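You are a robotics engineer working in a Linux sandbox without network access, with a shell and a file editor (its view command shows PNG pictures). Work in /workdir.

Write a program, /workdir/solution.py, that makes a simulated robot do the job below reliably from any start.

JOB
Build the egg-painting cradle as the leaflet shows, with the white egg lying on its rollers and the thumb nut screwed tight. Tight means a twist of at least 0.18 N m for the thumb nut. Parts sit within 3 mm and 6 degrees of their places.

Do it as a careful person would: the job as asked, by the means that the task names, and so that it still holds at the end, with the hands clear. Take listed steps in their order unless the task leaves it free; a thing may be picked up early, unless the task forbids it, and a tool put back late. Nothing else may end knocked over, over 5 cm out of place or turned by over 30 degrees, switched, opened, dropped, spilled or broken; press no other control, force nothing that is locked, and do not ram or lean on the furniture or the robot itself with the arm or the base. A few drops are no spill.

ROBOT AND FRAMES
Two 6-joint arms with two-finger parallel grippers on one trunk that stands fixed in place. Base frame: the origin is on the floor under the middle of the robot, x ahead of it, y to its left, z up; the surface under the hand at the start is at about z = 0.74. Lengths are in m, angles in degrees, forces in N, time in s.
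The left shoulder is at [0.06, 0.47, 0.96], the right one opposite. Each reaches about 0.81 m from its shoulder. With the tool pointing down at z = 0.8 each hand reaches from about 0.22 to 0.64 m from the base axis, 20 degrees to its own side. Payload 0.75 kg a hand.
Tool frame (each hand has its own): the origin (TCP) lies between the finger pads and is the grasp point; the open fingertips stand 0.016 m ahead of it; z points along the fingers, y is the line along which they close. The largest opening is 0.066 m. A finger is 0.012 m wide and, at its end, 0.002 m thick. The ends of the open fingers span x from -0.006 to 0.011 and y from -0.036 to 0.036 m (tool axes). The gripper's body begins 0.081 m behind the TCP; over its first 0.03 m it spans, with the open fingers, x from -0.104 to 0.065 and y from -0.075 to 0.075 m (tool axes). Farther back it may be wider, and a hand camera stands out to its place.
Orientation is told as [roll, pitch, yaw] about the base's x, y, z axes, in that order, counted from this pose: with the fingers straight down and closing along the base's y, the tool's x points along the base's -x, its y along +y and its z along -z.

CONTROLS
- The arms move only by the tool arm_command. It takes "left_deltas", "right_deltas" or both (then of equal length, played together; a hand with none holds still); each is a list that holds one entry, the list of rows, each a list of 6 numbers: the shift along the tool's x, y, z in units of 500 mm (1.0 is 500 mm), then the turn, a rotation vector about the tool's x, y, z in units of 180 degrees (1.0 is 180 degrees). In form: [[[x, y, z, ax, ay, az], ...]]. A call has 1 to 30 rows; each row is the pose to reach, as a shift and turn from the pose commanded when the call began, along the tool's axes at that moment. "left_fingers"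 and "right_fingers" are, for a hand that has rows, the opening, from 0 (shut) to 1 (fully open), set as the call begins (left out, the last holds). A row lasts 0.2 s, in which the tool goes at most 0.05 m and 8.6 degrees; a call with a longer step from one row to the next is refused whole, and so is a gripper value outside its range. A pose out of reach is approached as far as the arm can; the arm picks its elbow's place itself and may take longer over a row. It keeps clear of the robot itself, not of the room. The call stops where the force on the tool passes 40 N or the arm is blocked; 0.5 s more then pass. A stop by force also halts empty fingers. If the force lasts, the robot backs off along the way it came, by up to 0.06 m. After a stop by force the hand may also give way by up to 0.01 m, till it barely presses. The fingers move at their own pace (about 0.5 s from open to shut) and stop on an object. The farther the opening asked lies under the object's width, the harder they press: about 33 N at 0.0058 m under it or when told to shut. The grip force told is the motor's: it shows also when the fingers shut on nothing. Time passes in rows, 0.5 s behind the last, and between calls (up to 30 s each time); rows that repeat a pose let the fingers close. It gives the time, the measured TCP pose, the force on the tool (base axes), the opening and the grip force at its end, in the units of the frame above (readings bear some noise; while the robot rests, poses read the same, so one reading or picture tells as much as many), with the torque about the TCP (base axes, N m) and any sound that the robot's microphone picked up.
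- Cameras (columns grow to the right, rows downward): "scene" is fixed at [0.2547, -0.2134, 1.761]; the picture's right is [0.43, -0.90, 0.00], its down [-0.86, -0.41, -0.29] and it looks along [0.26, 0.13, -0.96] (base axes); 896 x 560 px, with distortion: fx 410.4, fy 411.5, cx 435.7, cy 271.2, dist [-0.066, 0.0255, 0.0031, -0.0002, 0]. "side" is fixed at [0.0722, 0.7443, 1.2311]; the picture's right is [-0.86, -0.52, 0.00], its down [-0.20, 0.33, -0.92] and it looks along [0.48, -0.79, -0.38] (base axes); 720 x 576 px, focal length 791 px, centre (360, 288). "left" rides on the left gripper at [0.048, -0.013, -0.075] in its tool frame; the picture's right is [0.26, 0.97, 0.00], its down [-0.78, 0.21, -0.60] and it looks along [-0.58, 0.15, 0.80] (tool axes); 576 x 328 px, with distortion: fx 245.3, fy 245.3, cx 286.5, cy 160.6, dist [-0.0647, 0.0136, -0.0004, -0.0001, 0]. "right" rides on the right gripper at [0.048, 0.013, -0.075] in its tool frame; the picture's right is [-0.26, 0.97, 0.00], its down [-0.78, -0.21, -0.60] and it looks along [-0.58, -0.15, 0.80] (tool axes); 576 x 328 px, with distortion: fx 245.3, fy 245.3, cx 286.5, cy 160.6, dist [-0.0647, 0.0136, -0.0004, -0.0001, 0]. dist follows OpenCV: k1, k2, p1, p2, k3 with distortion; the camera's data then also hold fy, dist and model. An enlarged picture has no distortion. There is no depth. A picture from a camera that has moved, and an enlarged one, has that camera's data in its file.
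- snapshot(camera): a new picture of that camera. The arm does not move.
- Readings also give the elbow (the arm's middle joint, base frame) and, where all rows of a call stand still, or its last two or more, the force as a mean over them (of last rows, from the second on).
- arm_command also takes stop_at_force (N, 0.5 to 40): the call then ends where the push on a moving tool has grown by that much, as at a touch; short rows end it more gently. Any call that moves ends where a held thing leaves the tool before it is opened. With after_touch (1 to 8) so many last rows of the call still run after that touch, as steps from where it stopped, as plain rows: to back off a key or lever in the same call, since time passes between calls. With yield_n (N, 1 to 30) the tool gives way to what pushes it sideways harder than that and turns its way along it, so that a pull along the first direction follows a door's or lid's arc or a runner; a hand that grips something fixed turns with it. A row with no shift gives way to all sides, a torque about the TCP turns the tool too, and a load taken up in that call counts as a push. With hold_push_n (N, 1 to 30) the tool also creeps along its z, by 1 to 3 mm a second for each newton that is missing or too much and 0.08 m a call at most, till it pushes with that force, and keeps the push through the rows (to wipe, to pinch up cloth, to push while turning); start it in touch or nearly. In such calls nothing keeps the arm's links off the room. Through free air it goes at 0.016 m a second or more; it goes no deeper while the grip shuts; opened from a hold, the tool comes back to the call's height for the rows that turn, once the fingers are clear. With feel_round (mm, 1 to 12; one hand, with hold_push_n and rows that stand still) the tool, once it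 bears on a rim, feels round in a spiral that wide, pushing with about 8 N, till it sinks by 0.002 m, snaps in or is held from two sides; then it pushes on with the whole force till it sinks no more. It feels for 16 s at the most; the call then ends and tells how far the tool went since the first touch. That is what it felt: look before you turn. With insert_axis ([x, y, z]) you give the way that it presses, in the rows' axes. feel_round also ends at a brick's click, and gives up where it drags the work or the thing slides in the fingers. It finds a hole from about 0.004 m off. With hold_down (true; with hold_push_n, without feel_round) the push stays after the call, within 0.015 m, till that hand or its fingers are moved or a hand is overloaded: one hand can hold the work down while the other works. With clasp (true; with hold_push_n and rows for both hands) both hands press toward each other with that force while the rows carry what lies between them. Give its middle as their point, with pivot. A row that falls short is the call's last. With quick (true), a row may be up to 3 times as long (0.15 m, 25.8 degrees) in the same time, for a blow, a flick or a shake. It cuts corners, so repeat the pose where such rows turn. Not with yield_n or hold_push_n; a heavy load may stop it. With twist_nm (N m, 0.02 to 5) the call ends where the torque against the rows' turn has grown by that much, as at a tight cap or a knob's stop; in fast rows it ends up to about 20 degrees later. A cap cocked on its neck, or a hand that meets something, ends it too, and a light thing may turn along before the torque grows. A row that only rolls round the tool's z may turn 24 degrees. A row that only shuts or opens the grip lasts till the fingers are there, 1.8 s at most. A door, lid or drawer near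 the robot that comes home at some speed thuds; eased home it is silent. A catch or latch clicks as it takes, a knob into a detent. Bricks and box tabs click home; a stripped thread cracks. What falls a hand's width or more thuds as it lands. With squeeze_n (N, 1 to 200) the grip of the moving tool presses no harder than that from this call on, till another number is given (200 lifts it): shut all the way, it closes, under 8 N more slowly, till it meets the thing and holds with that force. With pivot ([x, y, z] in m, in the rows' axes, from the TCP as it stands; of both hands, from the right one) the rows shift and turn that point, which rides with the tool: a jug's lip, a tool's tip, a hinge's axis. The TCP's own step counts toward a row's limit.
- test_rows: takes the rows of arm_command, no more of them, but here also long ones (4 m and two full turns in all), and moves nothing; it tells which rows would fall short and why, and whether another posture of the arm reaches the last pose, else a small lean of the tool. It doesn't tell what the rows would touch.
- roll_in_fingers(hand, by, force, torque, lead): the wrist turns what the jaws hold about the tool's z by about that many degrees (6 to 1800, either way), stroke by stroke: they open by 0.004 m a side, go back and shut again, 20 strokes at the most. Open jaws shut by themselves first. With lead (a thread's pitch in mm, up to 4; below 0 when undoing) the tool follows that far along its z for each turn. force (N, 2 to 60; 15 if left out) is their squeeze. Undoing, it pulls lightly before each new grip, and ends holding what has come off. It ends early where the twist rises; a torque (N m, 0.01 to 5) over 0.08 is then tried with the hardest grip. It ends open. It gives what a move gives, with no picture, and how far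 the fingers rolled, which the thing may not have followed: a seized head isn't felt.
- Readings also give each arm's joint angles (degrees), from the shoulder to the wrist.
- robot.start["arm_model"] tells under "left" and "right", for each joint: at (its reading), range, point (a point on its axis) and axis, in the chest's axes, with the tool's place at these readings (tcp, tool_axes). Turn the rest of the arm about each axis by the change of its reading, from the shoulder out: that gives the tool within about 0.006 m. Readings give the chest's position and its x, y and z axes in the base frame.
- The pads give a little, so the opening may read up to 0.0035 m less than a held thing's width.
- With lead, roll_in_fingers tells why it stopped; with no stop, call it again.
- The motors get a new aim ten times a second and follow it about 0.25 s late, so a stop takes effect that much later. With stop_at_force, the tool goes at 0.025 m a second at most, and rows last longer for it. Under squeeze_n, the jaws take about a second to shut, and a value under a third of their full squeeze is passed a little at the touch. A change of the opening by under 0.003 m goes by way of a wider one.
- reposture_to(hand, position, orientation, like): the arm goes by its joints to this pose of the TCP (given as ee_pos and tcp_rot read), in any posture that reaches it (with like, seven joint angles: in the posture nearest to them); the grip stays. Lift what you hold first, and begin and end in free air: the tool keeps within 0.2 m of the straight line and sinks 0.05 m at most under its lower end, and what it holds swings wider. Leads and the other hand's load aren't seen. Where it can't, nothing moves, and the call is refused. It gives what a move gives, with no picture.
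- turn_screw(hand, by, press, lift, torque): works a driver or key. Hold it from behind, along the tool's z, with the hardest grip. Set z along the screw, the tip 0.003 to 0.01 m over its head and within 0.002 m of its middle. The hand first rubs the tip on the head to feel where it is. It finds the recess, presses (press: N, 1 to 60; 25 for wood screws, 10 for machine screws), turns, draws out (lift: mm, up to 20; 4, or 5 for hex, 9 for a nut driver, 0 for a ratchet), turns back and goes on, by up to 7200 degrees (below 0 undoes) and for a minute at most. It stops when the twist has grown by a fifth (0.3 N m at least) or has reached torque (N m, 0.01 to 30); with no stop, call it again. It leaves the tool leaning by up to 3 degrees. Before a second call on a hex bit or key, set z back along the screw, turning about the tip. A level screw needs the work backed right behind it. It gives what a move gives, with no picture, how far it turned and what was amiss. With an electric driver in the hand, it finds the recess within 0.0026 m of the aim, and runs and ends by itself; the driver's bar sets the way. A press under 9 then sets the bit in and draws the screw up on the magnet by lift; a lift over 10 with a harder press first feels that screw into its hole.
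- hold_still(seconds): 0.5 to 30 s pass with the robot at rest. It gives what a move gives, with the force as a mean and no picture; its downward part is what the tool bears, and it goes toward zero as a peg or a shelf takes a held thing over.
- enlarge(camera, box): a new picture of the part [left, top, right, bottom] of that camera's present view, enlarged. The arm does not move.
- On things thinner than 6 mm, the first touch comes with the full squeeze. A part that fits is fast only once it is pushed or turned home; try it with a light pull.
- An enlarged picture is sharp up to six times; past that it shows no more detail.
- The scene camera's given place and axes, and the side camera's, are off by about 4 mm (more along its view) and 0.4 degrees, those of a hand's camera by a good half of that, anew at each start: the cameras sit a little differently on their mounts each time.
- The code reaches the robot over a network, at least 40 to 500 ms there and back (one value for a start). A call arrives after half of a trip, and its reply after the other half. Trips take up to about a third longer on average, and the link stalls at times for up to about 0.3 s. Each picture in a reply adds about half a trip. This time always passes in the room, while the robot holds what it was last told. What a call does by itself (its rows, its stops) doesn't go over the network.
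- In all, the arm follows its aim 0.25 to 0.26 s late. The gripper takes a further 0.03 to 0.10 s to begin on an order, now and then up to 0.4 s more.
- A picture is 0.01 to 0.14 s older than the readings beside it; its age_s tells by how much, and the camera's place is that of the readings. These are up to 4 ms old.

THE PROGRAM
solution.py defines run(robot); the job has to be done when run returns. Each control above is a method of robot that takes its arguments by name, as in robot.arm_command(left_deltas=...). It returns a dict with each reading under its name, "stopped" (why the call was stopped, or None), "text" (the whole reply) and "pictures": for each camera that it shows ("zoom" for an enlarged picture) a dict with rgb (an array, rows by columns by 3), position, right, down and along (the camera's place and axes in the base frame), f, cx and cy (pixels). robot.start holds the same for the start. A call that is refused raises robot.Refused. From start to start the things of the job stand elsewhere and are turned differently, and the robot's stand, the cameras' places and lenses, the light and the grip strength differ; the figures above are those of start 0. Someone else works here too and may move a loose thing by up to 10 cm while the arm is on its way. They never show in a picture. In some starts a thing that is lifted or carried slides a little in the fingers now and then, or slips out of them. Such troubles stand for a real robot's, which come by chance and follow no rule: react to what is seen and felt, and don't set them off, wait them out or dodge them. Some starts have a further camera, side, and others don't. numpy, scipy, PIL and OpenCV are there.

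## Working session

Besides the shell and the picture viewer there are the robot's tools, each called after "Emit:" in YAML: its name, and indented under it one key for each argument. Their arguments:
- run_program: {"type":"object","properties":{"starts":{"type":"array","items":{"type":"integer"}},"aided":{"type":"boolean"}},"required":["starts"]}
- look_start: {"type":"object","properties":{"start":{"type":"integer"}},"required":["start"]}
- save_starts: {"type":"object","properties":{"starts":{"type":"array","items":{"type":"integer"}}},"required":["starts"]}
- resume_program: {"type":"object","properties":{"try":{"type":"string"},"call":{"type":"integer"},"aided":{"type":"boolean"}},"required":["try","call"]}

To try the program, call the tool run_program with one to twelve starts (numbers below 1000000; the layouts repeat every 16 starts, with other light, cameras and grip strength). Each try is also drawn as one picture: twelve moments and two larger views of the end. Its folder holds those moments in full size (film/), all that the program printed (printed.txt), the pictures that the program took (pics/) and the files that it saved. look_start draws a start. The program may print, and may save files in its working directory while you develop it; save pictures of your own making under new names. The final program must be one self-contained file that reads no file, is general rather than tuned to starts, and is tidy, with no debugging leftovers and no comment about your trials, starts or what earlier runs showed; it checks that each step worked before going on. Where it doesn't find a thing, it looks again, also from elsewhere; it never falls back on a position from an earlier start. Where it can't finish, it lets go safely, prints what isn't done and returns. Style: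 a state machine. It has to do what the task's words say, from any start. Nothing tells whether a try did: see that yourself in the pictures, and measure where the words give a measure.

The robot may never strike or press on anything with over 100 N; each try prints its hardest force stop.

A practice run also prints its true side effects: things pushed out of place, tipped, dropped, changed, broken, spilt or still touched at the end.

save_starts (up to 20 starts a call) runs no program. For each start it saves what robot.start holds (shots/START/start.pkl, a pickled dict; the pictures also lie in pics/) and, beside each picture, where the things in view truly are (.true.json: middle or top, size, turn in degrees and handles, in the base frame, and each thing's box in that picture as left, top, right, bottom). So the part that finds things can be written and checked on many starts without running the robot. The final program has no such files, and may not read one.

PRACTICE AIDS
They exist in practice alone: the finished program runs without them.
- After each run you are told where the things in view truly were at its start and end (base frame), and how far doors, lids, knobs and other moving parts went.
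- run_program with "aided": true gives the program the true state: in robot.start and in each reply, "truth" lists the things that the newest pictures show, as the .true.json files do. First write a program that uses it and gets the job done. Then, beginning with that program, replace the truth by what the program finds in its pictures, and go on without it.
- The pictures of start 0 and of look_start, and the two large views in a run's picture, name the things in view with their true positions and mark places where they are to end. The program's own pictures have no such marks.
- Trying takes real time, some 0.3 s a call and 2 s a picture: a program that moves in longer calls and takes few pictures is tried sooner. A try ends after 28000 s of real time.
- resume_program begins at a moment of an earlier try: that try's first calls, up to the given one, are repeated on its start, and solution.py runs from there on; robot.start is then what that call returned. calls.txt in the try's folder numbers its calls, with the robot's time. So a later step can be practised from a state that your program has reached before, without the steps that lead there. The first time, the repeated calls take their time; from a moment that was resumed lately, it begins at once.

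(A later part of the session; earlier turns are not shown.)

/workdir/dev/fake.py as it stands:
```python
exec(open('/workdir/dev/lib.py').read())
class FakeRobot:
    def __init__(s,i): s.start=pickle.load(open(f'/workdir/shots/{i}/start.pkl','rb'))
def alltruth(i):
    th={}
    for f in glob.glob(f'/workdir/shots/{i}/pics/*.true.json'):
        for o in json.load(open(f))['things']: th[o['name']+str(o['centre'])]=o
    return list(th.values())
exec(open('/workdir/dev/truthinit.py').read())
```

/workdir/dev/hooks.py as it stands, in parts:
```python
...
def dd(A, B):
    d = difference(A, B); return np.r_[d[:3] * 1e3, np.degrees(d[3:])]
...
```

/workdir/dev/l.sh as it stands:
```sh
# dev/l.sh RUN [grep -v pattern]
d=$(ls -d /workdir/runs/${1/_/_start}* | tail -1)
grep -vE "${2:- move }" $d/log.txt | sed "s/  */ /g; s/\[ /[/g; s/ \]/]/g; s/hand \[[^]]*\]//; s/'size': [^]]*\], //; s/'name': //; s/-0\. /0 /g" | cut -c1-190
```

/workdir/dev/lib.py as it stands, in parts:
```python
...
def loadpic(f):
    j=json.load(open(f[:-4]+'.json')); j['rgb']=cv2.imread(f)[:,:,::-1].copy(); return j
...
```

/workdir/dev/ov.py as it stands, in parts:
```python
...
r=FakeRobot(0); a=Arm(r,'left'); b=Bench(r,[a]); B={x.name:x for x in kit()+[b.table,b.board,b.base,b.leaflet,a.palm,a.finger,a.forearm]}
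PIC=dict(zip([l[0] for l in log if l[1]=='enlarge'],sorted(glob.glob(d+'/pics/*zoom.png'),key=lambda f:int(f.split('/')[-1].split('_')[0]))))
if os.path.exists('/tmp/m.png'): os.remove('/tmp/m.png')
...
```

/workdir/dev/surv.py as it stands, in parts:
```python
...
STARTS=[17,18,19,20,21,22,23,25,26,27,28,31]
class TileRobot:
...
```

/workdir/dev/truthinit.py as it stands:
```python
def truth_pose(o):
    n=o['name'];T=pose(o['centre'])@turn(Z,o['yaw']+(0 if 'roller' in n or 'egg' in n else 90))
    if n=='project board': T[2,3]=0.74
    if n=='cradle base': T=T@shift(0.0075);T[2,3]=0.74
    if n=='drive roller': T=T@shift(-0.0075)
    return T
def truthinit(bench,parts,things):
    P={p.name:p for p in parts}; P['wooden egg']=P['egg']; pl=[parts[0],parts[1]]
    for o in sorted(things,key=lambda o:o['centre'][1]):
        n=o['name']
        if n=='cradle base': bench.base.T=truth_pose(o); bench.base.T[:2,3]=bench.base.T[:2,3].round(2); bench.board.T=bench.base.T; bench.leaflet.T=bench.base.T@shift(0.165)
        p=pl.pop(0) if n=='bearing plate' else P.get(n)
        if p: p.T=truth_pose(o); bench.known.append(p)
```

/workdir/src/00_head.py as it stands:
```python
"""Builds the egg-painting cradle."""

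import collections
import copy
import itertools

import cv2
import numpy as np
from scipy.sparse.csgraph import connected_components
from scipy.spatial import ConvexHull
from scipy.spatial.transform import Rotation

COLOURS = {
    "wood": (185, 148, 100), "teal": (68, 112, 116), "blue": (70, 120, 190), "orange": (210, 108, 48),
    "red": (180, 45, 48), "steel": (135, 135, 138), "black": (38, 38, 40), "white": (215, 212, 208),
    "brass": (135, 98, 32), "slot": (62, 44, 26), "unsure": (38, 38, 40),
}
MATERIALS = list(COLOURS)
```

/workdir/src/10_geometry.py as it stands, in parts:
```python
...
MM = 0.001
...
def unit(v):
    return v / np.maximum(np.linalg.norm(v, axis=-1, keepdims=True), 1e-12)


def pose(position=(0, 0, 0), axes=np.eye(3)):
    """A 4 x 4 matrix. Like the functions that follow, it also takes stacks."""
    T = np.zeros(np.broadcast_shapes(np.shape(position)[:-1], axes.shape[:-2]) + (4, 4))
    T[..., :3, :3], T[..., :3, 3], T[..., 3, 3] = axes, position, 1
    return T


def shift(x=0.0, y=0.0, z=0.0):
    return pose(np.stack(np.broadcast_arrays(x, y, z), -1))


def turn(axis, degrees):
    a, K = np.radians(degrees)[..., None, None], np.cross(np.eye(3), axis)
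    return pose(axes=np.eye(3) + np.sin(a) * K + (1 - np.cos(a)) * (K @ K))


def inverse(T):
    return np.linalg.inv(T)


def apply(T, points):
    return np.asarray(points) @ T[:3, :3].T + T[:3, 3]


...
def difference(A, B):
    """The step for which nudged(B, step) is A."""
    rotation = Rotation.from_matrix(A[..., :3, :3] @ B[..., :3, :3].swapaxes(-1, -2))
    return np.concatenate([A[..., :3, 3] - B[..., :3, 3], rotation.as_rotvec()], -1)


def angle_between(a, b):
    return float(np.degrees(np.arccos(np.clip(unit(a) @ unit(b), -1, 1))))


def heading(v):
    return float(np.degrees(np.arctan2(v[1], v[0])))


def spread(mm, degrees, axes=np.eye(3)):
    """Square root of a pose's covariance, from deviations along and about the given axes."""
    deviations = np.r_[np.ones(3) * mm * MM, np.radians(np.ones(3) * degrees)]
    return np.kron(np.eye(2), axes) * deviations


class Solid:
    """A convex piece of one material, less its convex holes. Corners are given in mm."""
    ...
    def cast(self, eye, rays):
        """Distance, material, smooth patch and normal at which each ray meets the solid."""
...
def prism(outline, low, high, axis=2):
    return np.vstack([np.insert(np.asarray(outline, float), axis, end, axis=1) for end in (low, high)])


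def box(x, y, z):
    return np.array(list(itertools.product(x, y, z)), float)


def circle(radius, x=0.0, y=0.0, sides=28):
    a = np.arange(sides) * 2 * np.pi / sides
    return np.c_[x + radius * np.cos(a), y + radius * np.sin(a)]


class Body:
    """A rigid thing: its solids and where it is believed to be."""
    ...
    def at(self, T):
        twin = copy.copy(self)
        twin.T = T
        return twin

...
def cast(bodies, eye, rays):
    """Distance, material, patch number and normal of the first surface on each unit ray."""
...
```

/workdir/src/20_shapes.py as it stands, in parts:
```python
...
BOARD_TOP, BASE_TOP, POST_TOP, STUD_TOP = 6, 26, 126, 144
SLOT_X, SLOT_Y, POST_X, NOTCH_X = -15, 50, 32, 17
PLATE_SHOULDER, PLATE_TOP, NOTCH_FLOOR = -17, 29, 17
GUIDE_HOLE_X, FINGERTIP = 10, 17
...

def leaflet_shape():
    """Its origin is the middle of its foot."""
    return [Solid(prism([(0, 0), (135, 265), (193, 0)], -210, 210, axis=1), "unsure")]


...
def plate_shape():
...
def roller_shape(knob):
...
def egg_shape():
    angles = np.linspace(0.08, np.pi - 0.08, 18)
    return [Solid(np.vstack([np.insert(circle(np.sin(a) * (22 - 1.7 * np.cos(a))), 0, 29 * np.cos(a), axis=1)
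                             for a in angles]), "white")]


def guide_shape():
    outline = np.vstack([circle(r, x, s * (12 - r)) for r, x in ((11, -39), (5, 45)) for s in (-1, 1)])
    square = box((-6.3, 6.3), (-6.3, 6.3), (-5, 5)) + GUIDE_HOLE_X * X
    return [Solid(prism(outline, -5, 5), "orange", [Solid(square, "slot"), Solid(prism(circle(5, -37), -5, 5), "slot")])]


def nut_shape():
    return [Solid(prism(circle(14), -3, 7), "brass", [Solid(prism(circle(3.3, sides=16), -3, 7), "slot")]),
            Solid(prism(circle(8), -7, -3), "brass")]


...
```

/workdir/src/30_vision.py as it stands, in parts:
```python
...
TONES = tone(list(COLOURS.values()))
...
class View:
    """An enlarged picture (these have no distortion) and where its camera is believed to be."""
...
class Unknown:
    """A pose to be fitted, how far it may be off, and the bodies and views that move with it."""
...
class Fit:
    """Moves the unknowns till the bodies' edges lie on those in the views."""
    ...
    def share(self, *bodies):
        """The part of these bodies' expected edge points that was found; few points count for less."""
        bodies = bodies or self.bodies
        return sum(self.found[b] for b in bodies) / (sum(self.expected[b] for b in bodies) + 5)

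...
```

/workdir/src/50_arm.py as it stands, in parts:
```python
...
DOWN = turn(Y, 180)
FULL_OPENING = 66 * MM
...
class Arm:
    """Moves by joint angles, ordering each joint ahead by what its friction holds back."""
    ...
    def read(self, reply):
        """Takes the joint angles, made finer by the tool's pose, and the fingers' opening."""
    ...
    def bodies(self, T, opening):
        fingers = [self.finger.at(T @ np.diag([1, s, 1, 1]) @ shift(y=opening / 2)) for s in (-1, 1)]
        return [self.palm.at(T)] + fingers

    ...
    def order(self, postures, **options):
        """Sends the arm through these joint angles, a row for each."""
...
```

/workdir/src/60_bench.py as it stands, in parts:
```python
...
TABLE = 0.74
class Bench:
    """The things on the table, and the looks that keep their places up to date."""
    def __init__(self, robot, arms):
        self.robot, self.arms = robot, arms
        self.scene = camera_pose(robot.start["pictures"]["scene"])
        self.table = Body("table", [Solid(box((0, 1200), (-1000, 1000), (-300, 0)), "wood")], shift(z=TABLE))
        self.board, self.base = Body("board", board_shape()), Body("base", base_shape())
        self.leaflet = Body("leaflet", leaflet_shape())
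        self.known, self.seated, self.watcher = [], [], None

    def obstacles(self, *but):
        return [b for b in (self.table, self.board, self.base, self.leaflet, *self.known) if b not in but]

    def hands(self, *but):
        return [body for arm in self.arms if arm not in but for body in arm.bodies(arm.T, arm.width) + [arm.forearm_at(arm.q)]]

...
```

```bash
cd /workdir && python3 - <<'E'
import re
def sub(f,a,b,n=1):
    s=open(f).read(); assert a in s,(f,a); open(f,'w').write(s.replace(a,b,n))
s=open('src/00_head.py').read()
i=s.index('COLOURS = {'); j=s.index('MATERIALS')
s=s[:i]+'''COLOURS = {
    "wood": (186, 155, 113), "teal": (80, 113, 117), "blue": (76, 114, 160), "orange": (218, 120, 57),
    "red": (182, 60, 55), "steel": (142, 141, 141), "black": (40, 40, 41), "white": (212, 209, 206),
    "brass": (143, 107, 35), "slot": (61, 45, 27), "unsure": (40, 40, 41),
}
'''+s[j:]
open('src/00_head.py','w').write(s)
sub('src/20_shapes.py','''def leaflet_shape():
    """Its origin is the middle of its foot."""
    return [Solid(prism([(0, 0), (135, 265), (193, 0)], -210, 210, axis=1), "unsure")]''','''def leaflet_shape(material):
    """Its origin is the middle of its foot."""
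    return [Solid(prism([(0, 0), (135, 265), (137, 264), (2, 0)], -210, 210, axis=1), material)]''')
E
cat > src/55_parts.py <<'E'
# ---------------------------------------------------------------- the parts, and how they can be gripped

Grip = collections.namedtuple("Grip", "T width opening cost")


def grips(point, width, depth, tilts, yaw=0, cost=0.0, spare=14):
    """Tool poses in a part's axes: leaning by each tilt, with the fingertips depth mm beyond the point."""
    above = shift(*np.multiply(point, MM)) @ turn(Z, yaw)
    back = shift(-2.5 * MM, 0, (depth - FINGERTIP) * MM)
    return [Grip(above @ turn(Y, -tilt) @ DOWN @ turn(Z, flip) @ back, width * MM, min((width + spare) * MM, FULL_OPENING), cost)
            for tilt in tilts for flip in (0, 180)]


class Part(Body):
    """A loose part.

    seat: its pose on the base; depth: how far it goes in; alike, axis: the turns that leave it the same;
    mark: the solid whose colour gives it away; rests: the ways in which it can lie.
    """

    def __init__(self, name, solids, colour, seat, depth, grips_, alike=turn(Z, [0]), axis=None, rests=(0,)):
        super().__init__(name, solids)
        self.seat, self.depth, self.grips, self.axis = seat, depth * MM, grips_, axis
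        self.alike = alike if axis is None else (alike[:, None] @ turn(axis, np.arange(0, 360, 10))).reshape(-1, 4, 4)
        self.mark = next(solid for solid in solids if MATERIALS[solid.material] == colour)
        self.rests = turn(X, rests)

    def doubt(self, mm, degrees):
        """A spread of its pose, without the turn about an axis that leaves it alike."""
        S = spread(mm, degrees)
        if self.axis is not None:
            axis = self.T[:3, :3] @ self.axis
            S[3:] -= np.outer(axis, axis @ S[3:])
        return S

    def off(self, T):
        """How far it is from the pose T: the shift, and the least angle to any pose alike."""
        axis = self.axis
        if axis is None:
            return self.position - T[:3, 3], np.degrees(np.linalg.norm(difference(self.T, T @ self.alike)[:, 3:], axis=1).min())
        return self.position - T[:3, 3], min(angle_between(self.T[:3, :3] @ axis, A[:3, :3] @ axis) for A in T @ self.alike)

    def is_at(self, T, mm, degrees):
        away, angle = self.off(T)
        return np.linalg.norm(away) < mm * MM and angle < degrees


def kit():
    """The parts in the leaflet's order."""
    tilts, either_way = range(-75, 76, 5), turn(Z, [0, 180])

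    def seat(x, y, z, yaw=0):
        return shift(x * MM, y * MM, z * MM) @ turn(Z, yaw)

    def plate(name, y):
        holds = grips((0, 0, 6), 8, 12, tilts) + grips((9.15, 0, 24), 45.7, 0, tilts, yaw=90, cost=3, spare=4.6)
        return Part(name, plate_shape(), "blue", seat(SLOT_X, y, BASE_TOP - PLATE_SHOULDER), 12, holds, either_way, rests=(0, 90))

    def roller(name, x, colour, **options):
        holds = [g for along in (-32, 0, 32) for g in grips((along, 0, 0), 6, 7, tilts[1::2], cost=abs(along) / 100)]
        return Part(name, roller_shape(colour == "red"), colour, seat(x, 0, 63, -90), 12, holds, axis=X, **options)

    return [plate("right plate", -SLOT_Y), plate("left plate", SLOT_Y),
            roller("plain roller", SLOT_X + NOTCH_X, "black", alike=either_way), roller("drive roller", SLOT_X - NOTCH_X, "red"),
            Part("egg", egg_shape(), "white", seat(SLOT_X, 0, 89.3, -90), 0, grips((0, 0, 0), 44, 8, tilts[1::2]), axis=X),
            Part("pen guide", guide_shape(), "orange", seat(POST_X - GUIDE_HOLE_X, 0, POST_TOP + 5), 9.5,
                 [g for x in (10, -5, -20) for g in grips((x, 0, 2), 24, 3, tilts, cost=(10 - x) / 30)], turn(X, [0, 180]),
                 rests=(0, 90)),
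            Part("thumb nut", nut_shape(), "brass", seat(POST_X, 0, POST_TOP + 17), 8, grips((0, 0, 2), 28, 5, tilts[15:]),
                 axis=Z, rests=(0, 90, 180))]
E
cat > src/58_search.py <<'E'
# ---------------------------------------------------------------- searching pictures by colour

class Glance:
    """Every other pixel of a view, beside what the known bodies would show there."""

    SCATTER = np.array([1.1, 0.7, 0.7])

    def __init__(self, view, bodies):
        self.view, self.bodies = view, list(bodies)
        tones = view.tones[::2, ::2]
        self.shape, tones = tones.shape[:2], tones.reshape(-1, 3)
        self.rays = view.rays(2.0 * np.indices(self.shape)[::-1].reshape(2, -1).T)
        self.depth, self.material = cast(bodies, view.eye, self.rays)[:2]
        x, y, _ = (view.eye + self.rays * np.minimum(self.depth, 9)[:, None]).T
        self.on_table = (0.18 < x) & (x < 0.82) & (np.abs(y) < 0.65)
        ground = self.on_table & (self.material <= MATERIALS.index("teal"))
        light = np.median((tones - TONES[self.material])[ground], axis=0) if ground.any() else 0
        self.misfit = np.minimum((((tones - light)[:, None] - TONES) ** 2) @ self.SCATTER ** -2, 10)

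    def add(self, body):
        depth, material = cast([body], self.view.eye, self.rays)[:2]
        self.material, self.depth = np.where(depth < self.depth, material, self.material), np.minimum(depth, self.depth)
        self.bodies.append(body)

    def gain(self, material, pixels=slice(None)):
        """How much better than the known bodies this material accounts for the pixels."""
        i = np.arange(len(self.rays))[pixels]
        counts = self.on_table[i] & (self.material[i] != MATERIALS.index("unsure"))
        return (self.misfit[i, self.material[i]] - self.misfit[i, material]) * counts

    def spots(self, material, least, most):
        """The pixels of each patch of this colour that nothing known accounts for, and whose area is within bounds."""
        mask = (self.gain(material) > 3).reshape(self.shape).astype(np.uint8)
        count, labels = cv2.connectedComponents(cv2.morphologyEx(mask, cv2.MORPH_OPEN, np.ones((2, 2))))
        areas = np.bincount(labels.ravel(), (2 * np.minimum(self.depth, 9) / self.view.f) ** 2)
        return [np.flatnonzero(labels == k) for k in np.argsort(-areas) if k and least < areas[k] < most]

    def ground(self, points):
        """The usual height of what is known to lie under the points."""
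        eye = points.mean(0) + 0.12 * Z
        rays = unit(points - eye)
        return np.median(eye[2] + rays[:, 2] * cast(self.bodies, eye, rays)[0])

    def guesses(self, part):
        """For each spot of the part's colour, its score and the poses that would account for it best."""
        eye, mark, found = self.view.eye, part.mark, []
        for spot in self.spots(mark.material, 0.25 * mark.radius ** 2, 9 * mark.radius ** 2)[:5]:
            ray, scored = unit(self.rays[spot].mean(0)), []
            near = np.flatnonzero(self.rays @ ray > np.cos(2.2 * part.radius / self.depth[spot].mean()))
            for rest in part.rests:
                corners, level = apply(rest, mark.corners - mark.centre), TABLE
                for _ in range(3):
                    centre = eye + ray * (level - corners[:, 2].min() - eye[2]) / ray[2]
                    level = self.ground(centre + corners)
                for T in pose(centre) @ turn(Z, np.arange(0, 360, 9)) @ rest @ pose(-mark.centre):
                    if not any(part.at(T).is_at(other, 1, 1) for _, other in scored[-20::19]):
                        depth, material = cast([part.at(T)], eye, self.rays[near])[:2]
                        seen = depth < self.depth[near] + 5 * MM
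                        scored.append((self.gain(material[seen], near[seen]) @ (2 * depth[seen] / self.view.f) ** 2, T))
            scored.sort(key=lambda guess: -guess[0])
            poses = []
            for score, T in scored:
                if score > 0.8 * scored[0][0] > 0 and not any(part.at(T).is_at(other, 20, 50) for other in poses):
                    poses.append(T)
            found += [(scored[0][0], poses[:4])] * bool(poses)
        return found
E
cat > /tmp/s1.py <<'E'
exec(open('/workdir/dev/surv.py').read())
def find_board(self, views):
    grid=np.zeros((400,400),np.uint8); P=[]
    for view in views:
        g=Glance(view,[self.table])
        for spot in g.spots(MATERIALS.index('teal'),0.002,1):
            P.append(view.eye+g.rays[spot]*g.depth[spot,None])
    (x,y),(w,h),a=cv2.minAreaRect(np.vstack(P)[:,:2].astype(np.float32))
    yaw=(a+90*(w>h)+90)%180-90
    self.board.T=self.base.T=shift(x,y,TABLE)@turn(Z,yaw)
    return w,h
ims=[]
for i in STARTS if len(sys.argv)<2 else map(int,sys.argv[1:]):
    t0=time.time()
    r=TileRobot(i); arms=[Arm(r,k) for k in('left','right')]; b=Bench(r,arms); parts=kit()
    for a in arms: a.q=a.parked*1.
    tb=Bench(r,arms); tp=kit(); truthinit(tb,tp,r.start['truth'])
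    views=[v for y in(-.33,0,.3) for v in b.views('scene',b.scene,[.5,y,TABLE],.32)]
    wh=find_board(b,views); rough=dd(b.board.T,tb.board.T)
    f=Fit(views,[Unknown(b.board.T,spread((6,6,0),(0,0,1)),[b.board,b.base])],[b.board],[b.base])
    u=Unknown(b.scene,spread(5,.5),views); ub=Unknown(b.base.T,spread((4,4,0),(0,0,2)),[b.base])
    f=Fit(views,[u,ub],[b.board,b.base],b.hands()); b.scene=u.T
    print(i,np.array(wh),rough[[0,1,5]],dd(b.board.T,tb.board.T)[[0,1,5]],dd(b.base.T,b.board.T)[[0,1,5]],'%.2f %.2f'%(f.share(b.board),f.share(b.base)),'%.1fs'%(time.time()-t0))
    C=tb.board.T@inverse(b.board.T)
    best=[]
    for y in(-.1,0,.1):
        L=Body('l',leaflet_shape('white'),b.board.T@shift(.165,y)); f=Fit(views,[Unknown(L.T,spread((20,35,0),(0,0,4)),[L])],[L],[b.board]+b.hands()); best.append((f.share(),L.T))
    s,b.leaflet.T=max(best,key=lambda x:x[0]); T=C@b.leaflet.T@shift(.0965)
    print('  leaflet',np.array([x[0] for x in best]),T[:2,3]*1e3,'%.0f'%(heading(T[:3,0])-90),[(o['centre'][:2],o['yaw']) for o in r.truth if 'cradle leaflet' in o['name']],'%.1fs'%(time.time()-t0))
    G=[Glance(v,b.obstacles()+b.hands()) for v in views]
    for p in parts[::-1]:
        gs=sorted([x for g in G for x in g.guesses(p)],key=lambda x:-x[0]); out=[]
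        for sc,poses in gs[:1]:
            for T in poses:
                p.T=T; f=Fit(views,[Unknown(T,p.doubt((3,3,3),(5,5,6)),[p])],[p],b.obstacles()+b.hands()); out.append((f.share(),p.T))
        if not out: print('  ',p.name,'NONE'); continue
        s,p.T=max(out,key=lambda x:x[0]); b.known.append(p)
        for g in G: g.add(p)
        e=min((p.at(C@p.T).off(q.T) for q in tp if q.name.split()[-1]==p.name.split()[-1] and(q.name==p.name or 'plate' in p.name)),key=lambda e:np.linalg.norm(e[0]))
        print('  ',p.name,np.array([x[0] for x in gs][:6])*1e3,np.array([x[0] for x in out]),(e[0]*1e3).round(),'%.0f'%e[1])
    print('  %.1fs'%(time.time()-t0))
E
sed -i 's/leaflet_shape())/leaflet_shape("unsure"))/' src/60_bench.py; OPENBLAS_NUM_THREADS=1 python3 /tmp/s1.py 17 18 23
```

```text
17 [0.56 0.24] [-7.15  0.87 -0.16] [-8.98  3.97 -0.21] [ 0.24  0.14 -0.03] 0.91 0.98 2.5s
  leaflet [0.53 0.91 0.91] [791.17 103.25] -86 [([0.788, 0.103], -86.0)] 3.0s
   thumb nut [4.19 3.9  3.6 ] [0.85 0.87 0.42] [ 0.  1. -4.] 0
   pen guide [15.5  15.44 15.11] [0.87 0.7 ] [-0. -0.  2.] 1
   egg [16.41 14.77  3.65  1.51  1.19] [0.93 0.88 0.93 0.22] [-0. -0.  2.] 4
   drive roller [3.18 2.53] [0.92] [-0. -0. -1.] 1
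   plain roller [3.36 2.64 2.62 2.2 ] [0.92] [ 0. -1. -1.] 0
   left plate [11.26 10.48 10.3  10.22  9.89  9.67] [0.86] [  5.   5. -13.] 1
   right plate [10.48 10.22  9.67] [0.92] [  5.   4. -13.] 1
  12.6s
18 [0.56 0.24] [-5.32 -6.07 -0.5 ] [-4.44 -4.14 -0.6 ] [ 0.33 -0.07  0.11] 0.90 0.98 2.5s
  leaflet [0.81 0.81 0.41] [744.15 -42.78] -95 [([0.742, -0.043], -95.0)] 2.8s
   thumb nut [4.05 3.95 1.5 ] [0.87 0.71 0.38 0.53] [ 1. -2.  0.] 179
   pen guide [19.51 19.39  8.37] [0.8  0.65] [ 0. -0.  0.] 1
   egg [17.97 14.84] [0.9  0.75 0.58] [-0.  0.  2.] 1
   drive roller [4.82 3.69] [0.81] [ 2. -2. -6.] 1
   plain roller [4.51 4.32 3.74 3.08 1.65 0.16] [0.66] [ 0. -1.  1.] 1
   left plate [5.49 5.47 5.21 5.1  3.15] [0.85] [  4.   1. -13.] 3
   right plate [5.47 5.21 3.15] [0.9] [  4.  -0. -13.] 2
  9.8s
23 [0.24 0.56] [2.67 0.5  0.16] [-0.17  3.44 -0.04] [0.53 0.16 0.02] 0.89 0.94 2.7s
  leaflet [0.81 0.82 0.57] [828.02   5.08] -87 [] 3.1s
   thumb nut [4.81 4.5 ] [0.82 0.82] [ 2. -2. -3.] 180
   pen guide [15.4  15.11] [0.77 0.55] [ 1. -0. -0.] 1
   egg [16.94 16.88] [0.82 0.86 0.38 0.38] [-1. -1.  2.] 1
   drive roller [4.18 3.71 2.84] [0.66] [-0. -1.  3.] 2
   plain roller [3.09 3.01 2.95 2.79 2.37 1.83] [0.81] [1. 0. 0.] 0
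   left plate [11.78 11.24 11.23 10.44] [0.89] [  5.   6. -13.] 1
   right plate [11.23 10.44] [0.89] [  5.   7. -14.] 1
  10.4s
```

```bash
cd /workdir && OPENBLAS_NUM_THREADS=1 H=420 python3 dev/ov.py 017_8 3
```

```text
(no output)
```

View /tmp/m.png

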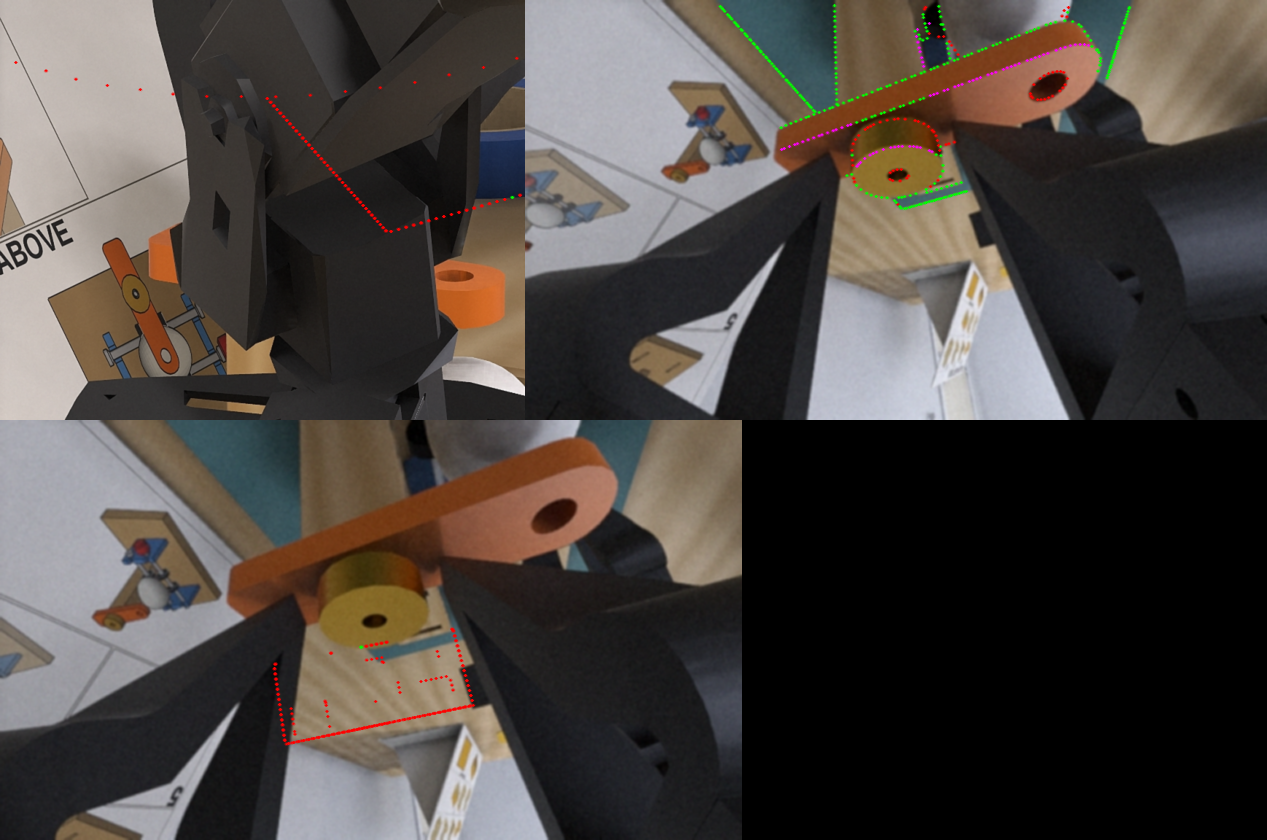

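```bash
cd /workdir && for r in 013_2 013_8; do bash dev/l.sh $r | grep -E "look|plan|grip" | sed -E 's/.*look ([lr])[a-z]* +board (\S+) base (\S+) \[[^]]*\] ?[a-z ]*([0-9.]*).*/\2,\3,\4/; s/.*plan ([a-z ]*).*/\n\1:/; s/.*grip.*/G/; s/0\.//g' | tr '\n' ' ' | sed 's/  /\n/g'; echo; done; bash dev/l.sh 013_8 | sed -n '/plan egg/,/CHECKPOINT egg/p' | cut -c1-150
```

```text
97,77, 91,63, 89,81, 98,61, 94,51, 97,68, 94,83, 97,62, 97,97, 96,71, 93,79, 95,70,
right plate : 93,93,91 G 89,96,85 93,84,81 93,80,77 93,78,88 94,78,87
left plate : 85,71,86 G 87,91,88 93,77,86 88,75,83 88,76,86 88,75,84 88,75,86 88,75,86 90,74,85 88,77,87 92,73,74
plain roller : 95,31,69 G 96,30,93 92,82,84 92,87,73 95,82,70 97,90,71
drive roller : 97,95,55 G 98,95,65 95,87,74 95,79,70 95,74,59 97,75,59
egg : 79,00,94 G 77,00,59 95,66,52 96,55,46 96,80,49 97,75,56
pen guide : 93,69,80 G 91,73,95 95,84,90 95,89,82 96,86,85 95,87,82 94,87,84 95,88,92
thumb nut : 94,88,84 G 96,89,83 96,86,78 
97,87, 97,67, 93,81, 98,68, 94,97, 98,62, 94,75, 95,56, 91,71, 97,67, 86,74, 96,74,
right plate : 94,94,90 G 99,93,84 98,93,76 98,93,79 99,93,88 98,93,91 97,85,74
right plate : 98,95,94 G 96,94,88 94,95,88 95,95,80 95,95,85 95,95,90
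left plate : 98,93,88 G 99,94,82 98,90,82 99,88,85 99,88,63 97,86,88
plain roller : 87,93,65 G 93,94,53 97,88,77 97,93,70 97,90,63 96,90,73
drive roller : 91,95,55 G 95,93,53 98,88,75 99,92,68 98,90,61 98,89,62
egg : 96,00,97 G 97,00,90 97,94,72 98,93,69 98,86,73 97,92,75
pen guide : 98,97,77 G 98,68,94 96,94,79 96,93,81 97,91,80 96,91,83
thumb nut : 85,00,79 G 87,00,70 96,91,36 
293 538 plan egg 0.86 left [-23.07 53.14 60.57 3.16 55.42 -2.6] [-56.92 50.6 58.44 26.82 46.8 26.12]
297 543 look left  board 0.96 base 0.00 [0 0. 0.] egg 0.97 [0.13 0.03 0.41 -0.14 -0.44 -0.45]
302 554 grip 0.0425 23.3 [-0.18 0.39 1.27 0.3 -0.08 -0.01]
306 556 look left  board 0.97 base 0.00 [0. 0. 0.] egg 0.90 [0.17 0.2 -0.21 0.3 0.45 -0.26]
306 556 off [130.69 273.89 -27.44 -18.88 25.48 70.03] vs truth [0.87 -0.32 -0.14]
314 572 look left  board 0.97 base 0.94 [-0.04 0.01 0.] egg 0.72 [0.68 -0.78 1.44 0.73 0.18 0.66]
314 572 off [-0.24 -0.86 26.14 0.73 0.18 0.76] vs truth [-0.1 -0.06 -0.56]
315 579 at 12.0 [-1.39 0.1 9.15 0.36 0.22 -0.11]
316 580 at 4.0 [-1.03 1.18 1.82 0.22 -0.03 0.01]
321 580 look left  board 0.98 base 0.93 [-0.05 -0.01 0.] egg 0.69 [0.92 0.14 -0.31 -1.07 0.31 -0.37]
321 580 off [-0.06 1.33 1.51 -0.86 0.28 -0.36] vs truth [1.02 0.12 -0.19]
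324 590 at 2.5 [0.24 1.95 2.03 0.24 0.34 0.24]
325 592 at 1 [0.3 0.84 1.35 0.1 -0.09 -0.02]
326 594 at -2 [0.98 -1.31 1.22 -0.15 -0.33 -0.16]
331 594 look left  board 0.98 base 0.86 [0 -0.06 0.02] egg 0.73 [0.33 0.23 -0.91 0.01 -0.38 -0.82]
331 594 off [1.32 -1.02 0.32 -0.14 -0.72 -1.] vs truth [0.39 0.71 -0.38]
339 605 look left  board 0.97 base 0.92 [0.05 0.02 -0.01] egg 0.75 [-1.51 1.33 -0.72 -1.52 0.02 1.55]
339 605 off [0.13 -0.01 0.1 -1.81 -0.73 0.5] vs truth [0.26 0.74 -0.6]
339 605 CHECKPOINT egg
```

```bash
cd /workdir && python3 - <<'E'
s=open('dev/ov.py').read()
s=s.replace("""PIC=dict(zip([l[0] for l in log if l[1]=='enlarge'],sorted(glob.glob(d+'/pics/*zoom.png'),key=lambda f:int(f.split('/')[-1].split('_')[0]))))""","""PIC=dict(zip([l[0] for l in log if l[1]=='enlarge'][::-1],sorted(glob.glob(d+'/pics/*zoom.png'),key=lambda f:int(f.split('/')[-1].split('_')[0]))[::-1]))""")
open('dev/ov.py','w').write(s)
E
ls runs/017_start8/pics | head -8; grep "look" runs/013_start8/log.txt | tail -1 | cut -c1-20; OPENBLAS_NUM_THREADS=1 H=400 python3 dev/ov.py 013_8 $(grep "look" runs/013_start8/log.txt | tail -1 | cut -d' ' -f1)
```

```text
750_zoom.json
750_zoom.png
751_zoom.json
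751_zoom.png
752_zoom.json
752_zoom.png
753_zoom.json
753_zoom.png
414 740 look right h
```

View /tmp/m.png

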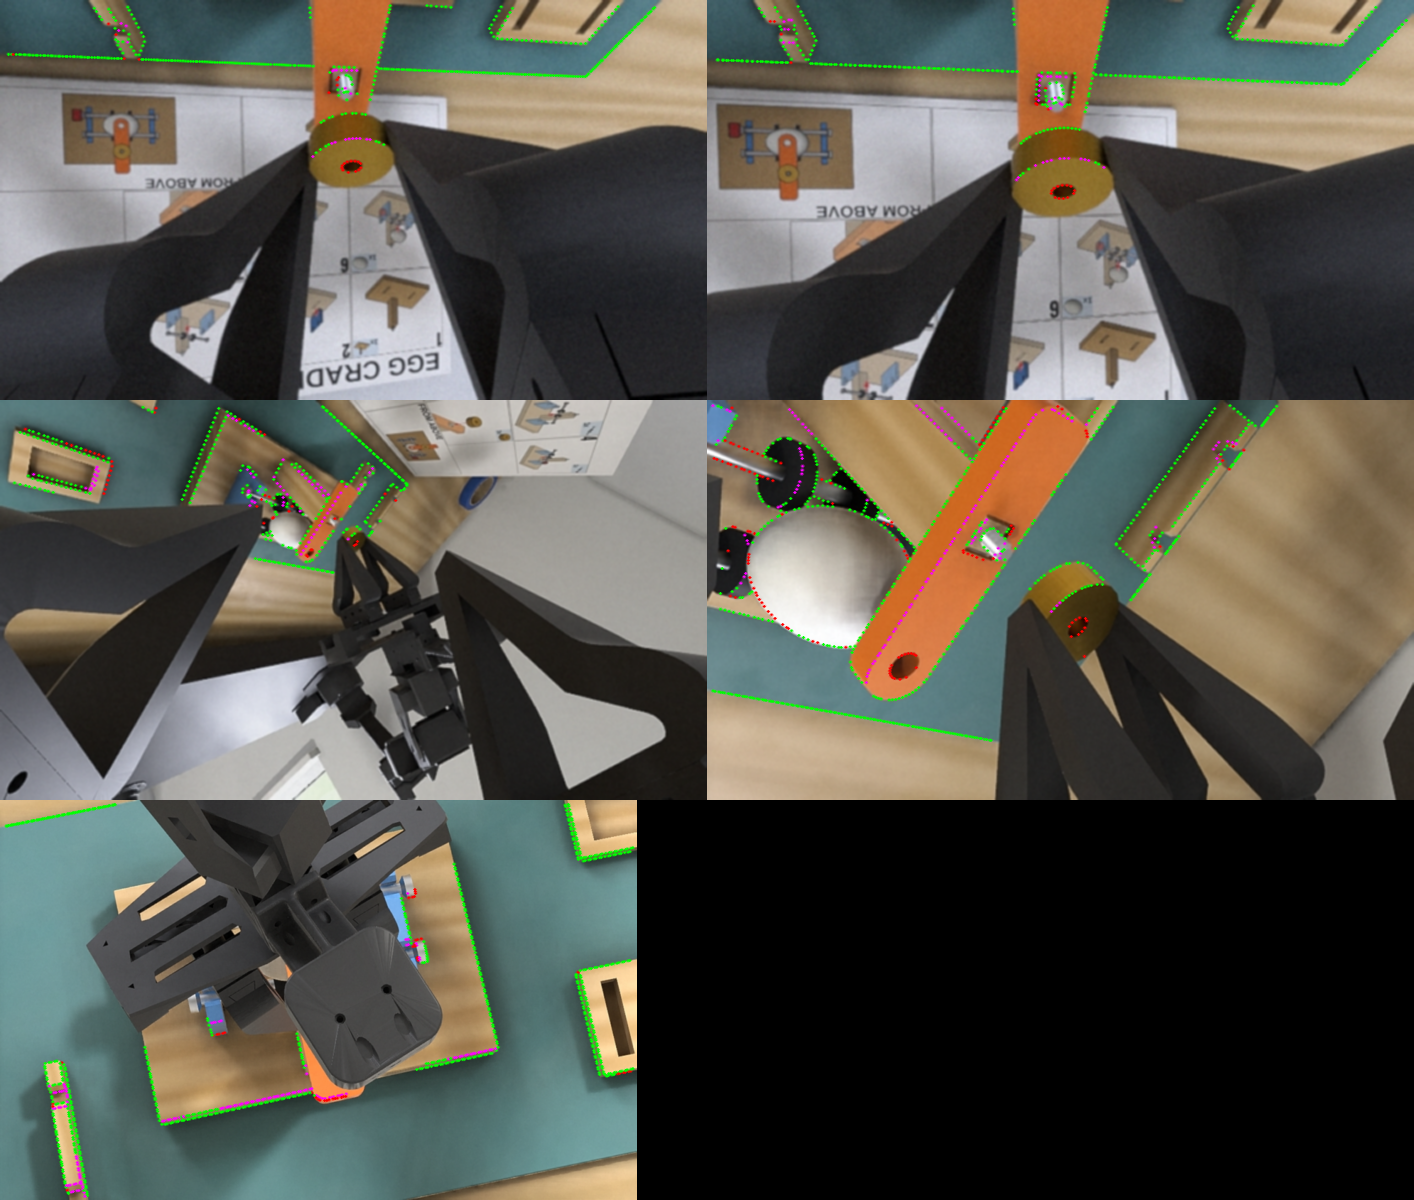

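```bash
cd /workdir && python3 - <<'E'
s=open('src/00_head.py').read()
s=s.replace('''"slot": (61, 45, 27), "unsure"''','''"slot": (61, 45, 27), "paper": (205, 203, 203), "unsure"''')
open('src/00_head.py','w').write(s)
s=open('src/20_shapes.py').read()
s=s.replace('def leaflet_shape(material)','def leaflet_shape()').replace('-210, 210, axis=1), material)','-210, 210, axis=1), "paper")')
open('src/20_shapes.py','w').write(s)
s=open('src/60_bench.py').read().replace('leaflet_shape("unsure")','leaflet_shape()')
open('src/60_bench.py','w').write(s)
E
cat > /tmp/n.py <<'E'
exec(open('/workdir/dev/fake.py').read())
import os
r=FakeRobot(0); a=Arm(r,'left'); b=Bench(r,[a]); B={x.name:x for x in kit()+[b.table,b.board,b.base,b.leaflet,a.palm,a.finger,a.forearm]}
def nut(rb,mat): return [Solid(prism(circle(14), -3, 7), "brass", [Solid(prism(circle(rb, sides=16), -3, 7), mat)]),Solid(prism(circle(8), -7, -3), "brass")]
def guide(rb,mat):
    outline = np.vstack([circle(r, x, s * (12 - r)) for r, x in ((11, -39), (5, 45)) for s in (-1, 1)])
    square = box((-6.3, 6.3), (-6.3, 6.3), (-5, 5)) + GUIDE_HOLE_X * X
    return [Solid(prism(outline, -5, 5), "orange", [Solid(square, "slot"), Solid(prism(circle(rb+2, -37), -5, 5), mat)])]
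for d in ('013_start8','013_start2'):
  d='/workdir/runs/'+d
  log,LOOKS,MOVES=pickle.load(open(d+'/log.pkl','rb'))
  PIC=dict(zip([l[0] for l in log if l[1]=='enlarge'],sorted(glob.glob(d+'/pics/*zoom.png'),key=lambda f:int(f.split('/')[-1].split('_')[0]))))
  for name,fn in (('thumb nut',nut),('pen guide',guide)):
   for n,tag,vs,bs,os_ in [l for l in LOOKS if l[3][-1][0]==name][:3]:
    views=[View(loadpic(PIC[k]),T) for k,T in vs]; out=[]
    for rb in (2.4,2.7,3.0,3.3):
        p=Body('n',fn(rb,'slot'),bs[-1][1]); f=Fit(views,[Unknown(p.T,spread(1,2),[p])],[p],[B[n].at(T) for n,T in bs[:-1]+os_ if n in B])
        out.append('%d/%d'%(f.found[p],f.expected[p]))
    print(name,n,out)
E
OPENBLAS_NUM_THREADS=1 python3 /tmp/n.py
```

```text
thumb nut 396 ['103/126', '103/126', '103/126', '103/125']
thumb nut 405 ['72/93', '72/92', '72/93', '72/98']
thumb nut 414 ['85/117', '85/120', '85/120', '85/128']
pen guide 346 ['401/499', '402/498', '404/507', '404/507']
pen guide 355 ['403/452', '418/452', '439/460', '399/420']
pen guide 362 ['400/535', '414/540', '434/544', '435/548']
thumb nut 402 ['110/150', '115/157', '121/162', '129/160']
thumb nut 411 ['86/123', '86/126', '90/123', '104/131']
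thumb nut 418 ['108/132', '107/134', '111/140', '115/143']
pen guide 331 ['435/551', '440/544', '451/554', '448/556']
pen guide 340 ['369/426', '370/429', '419/432', '423/438']
pen guide 347 ['492/586', '497/586', '549/594', '550/594']
```

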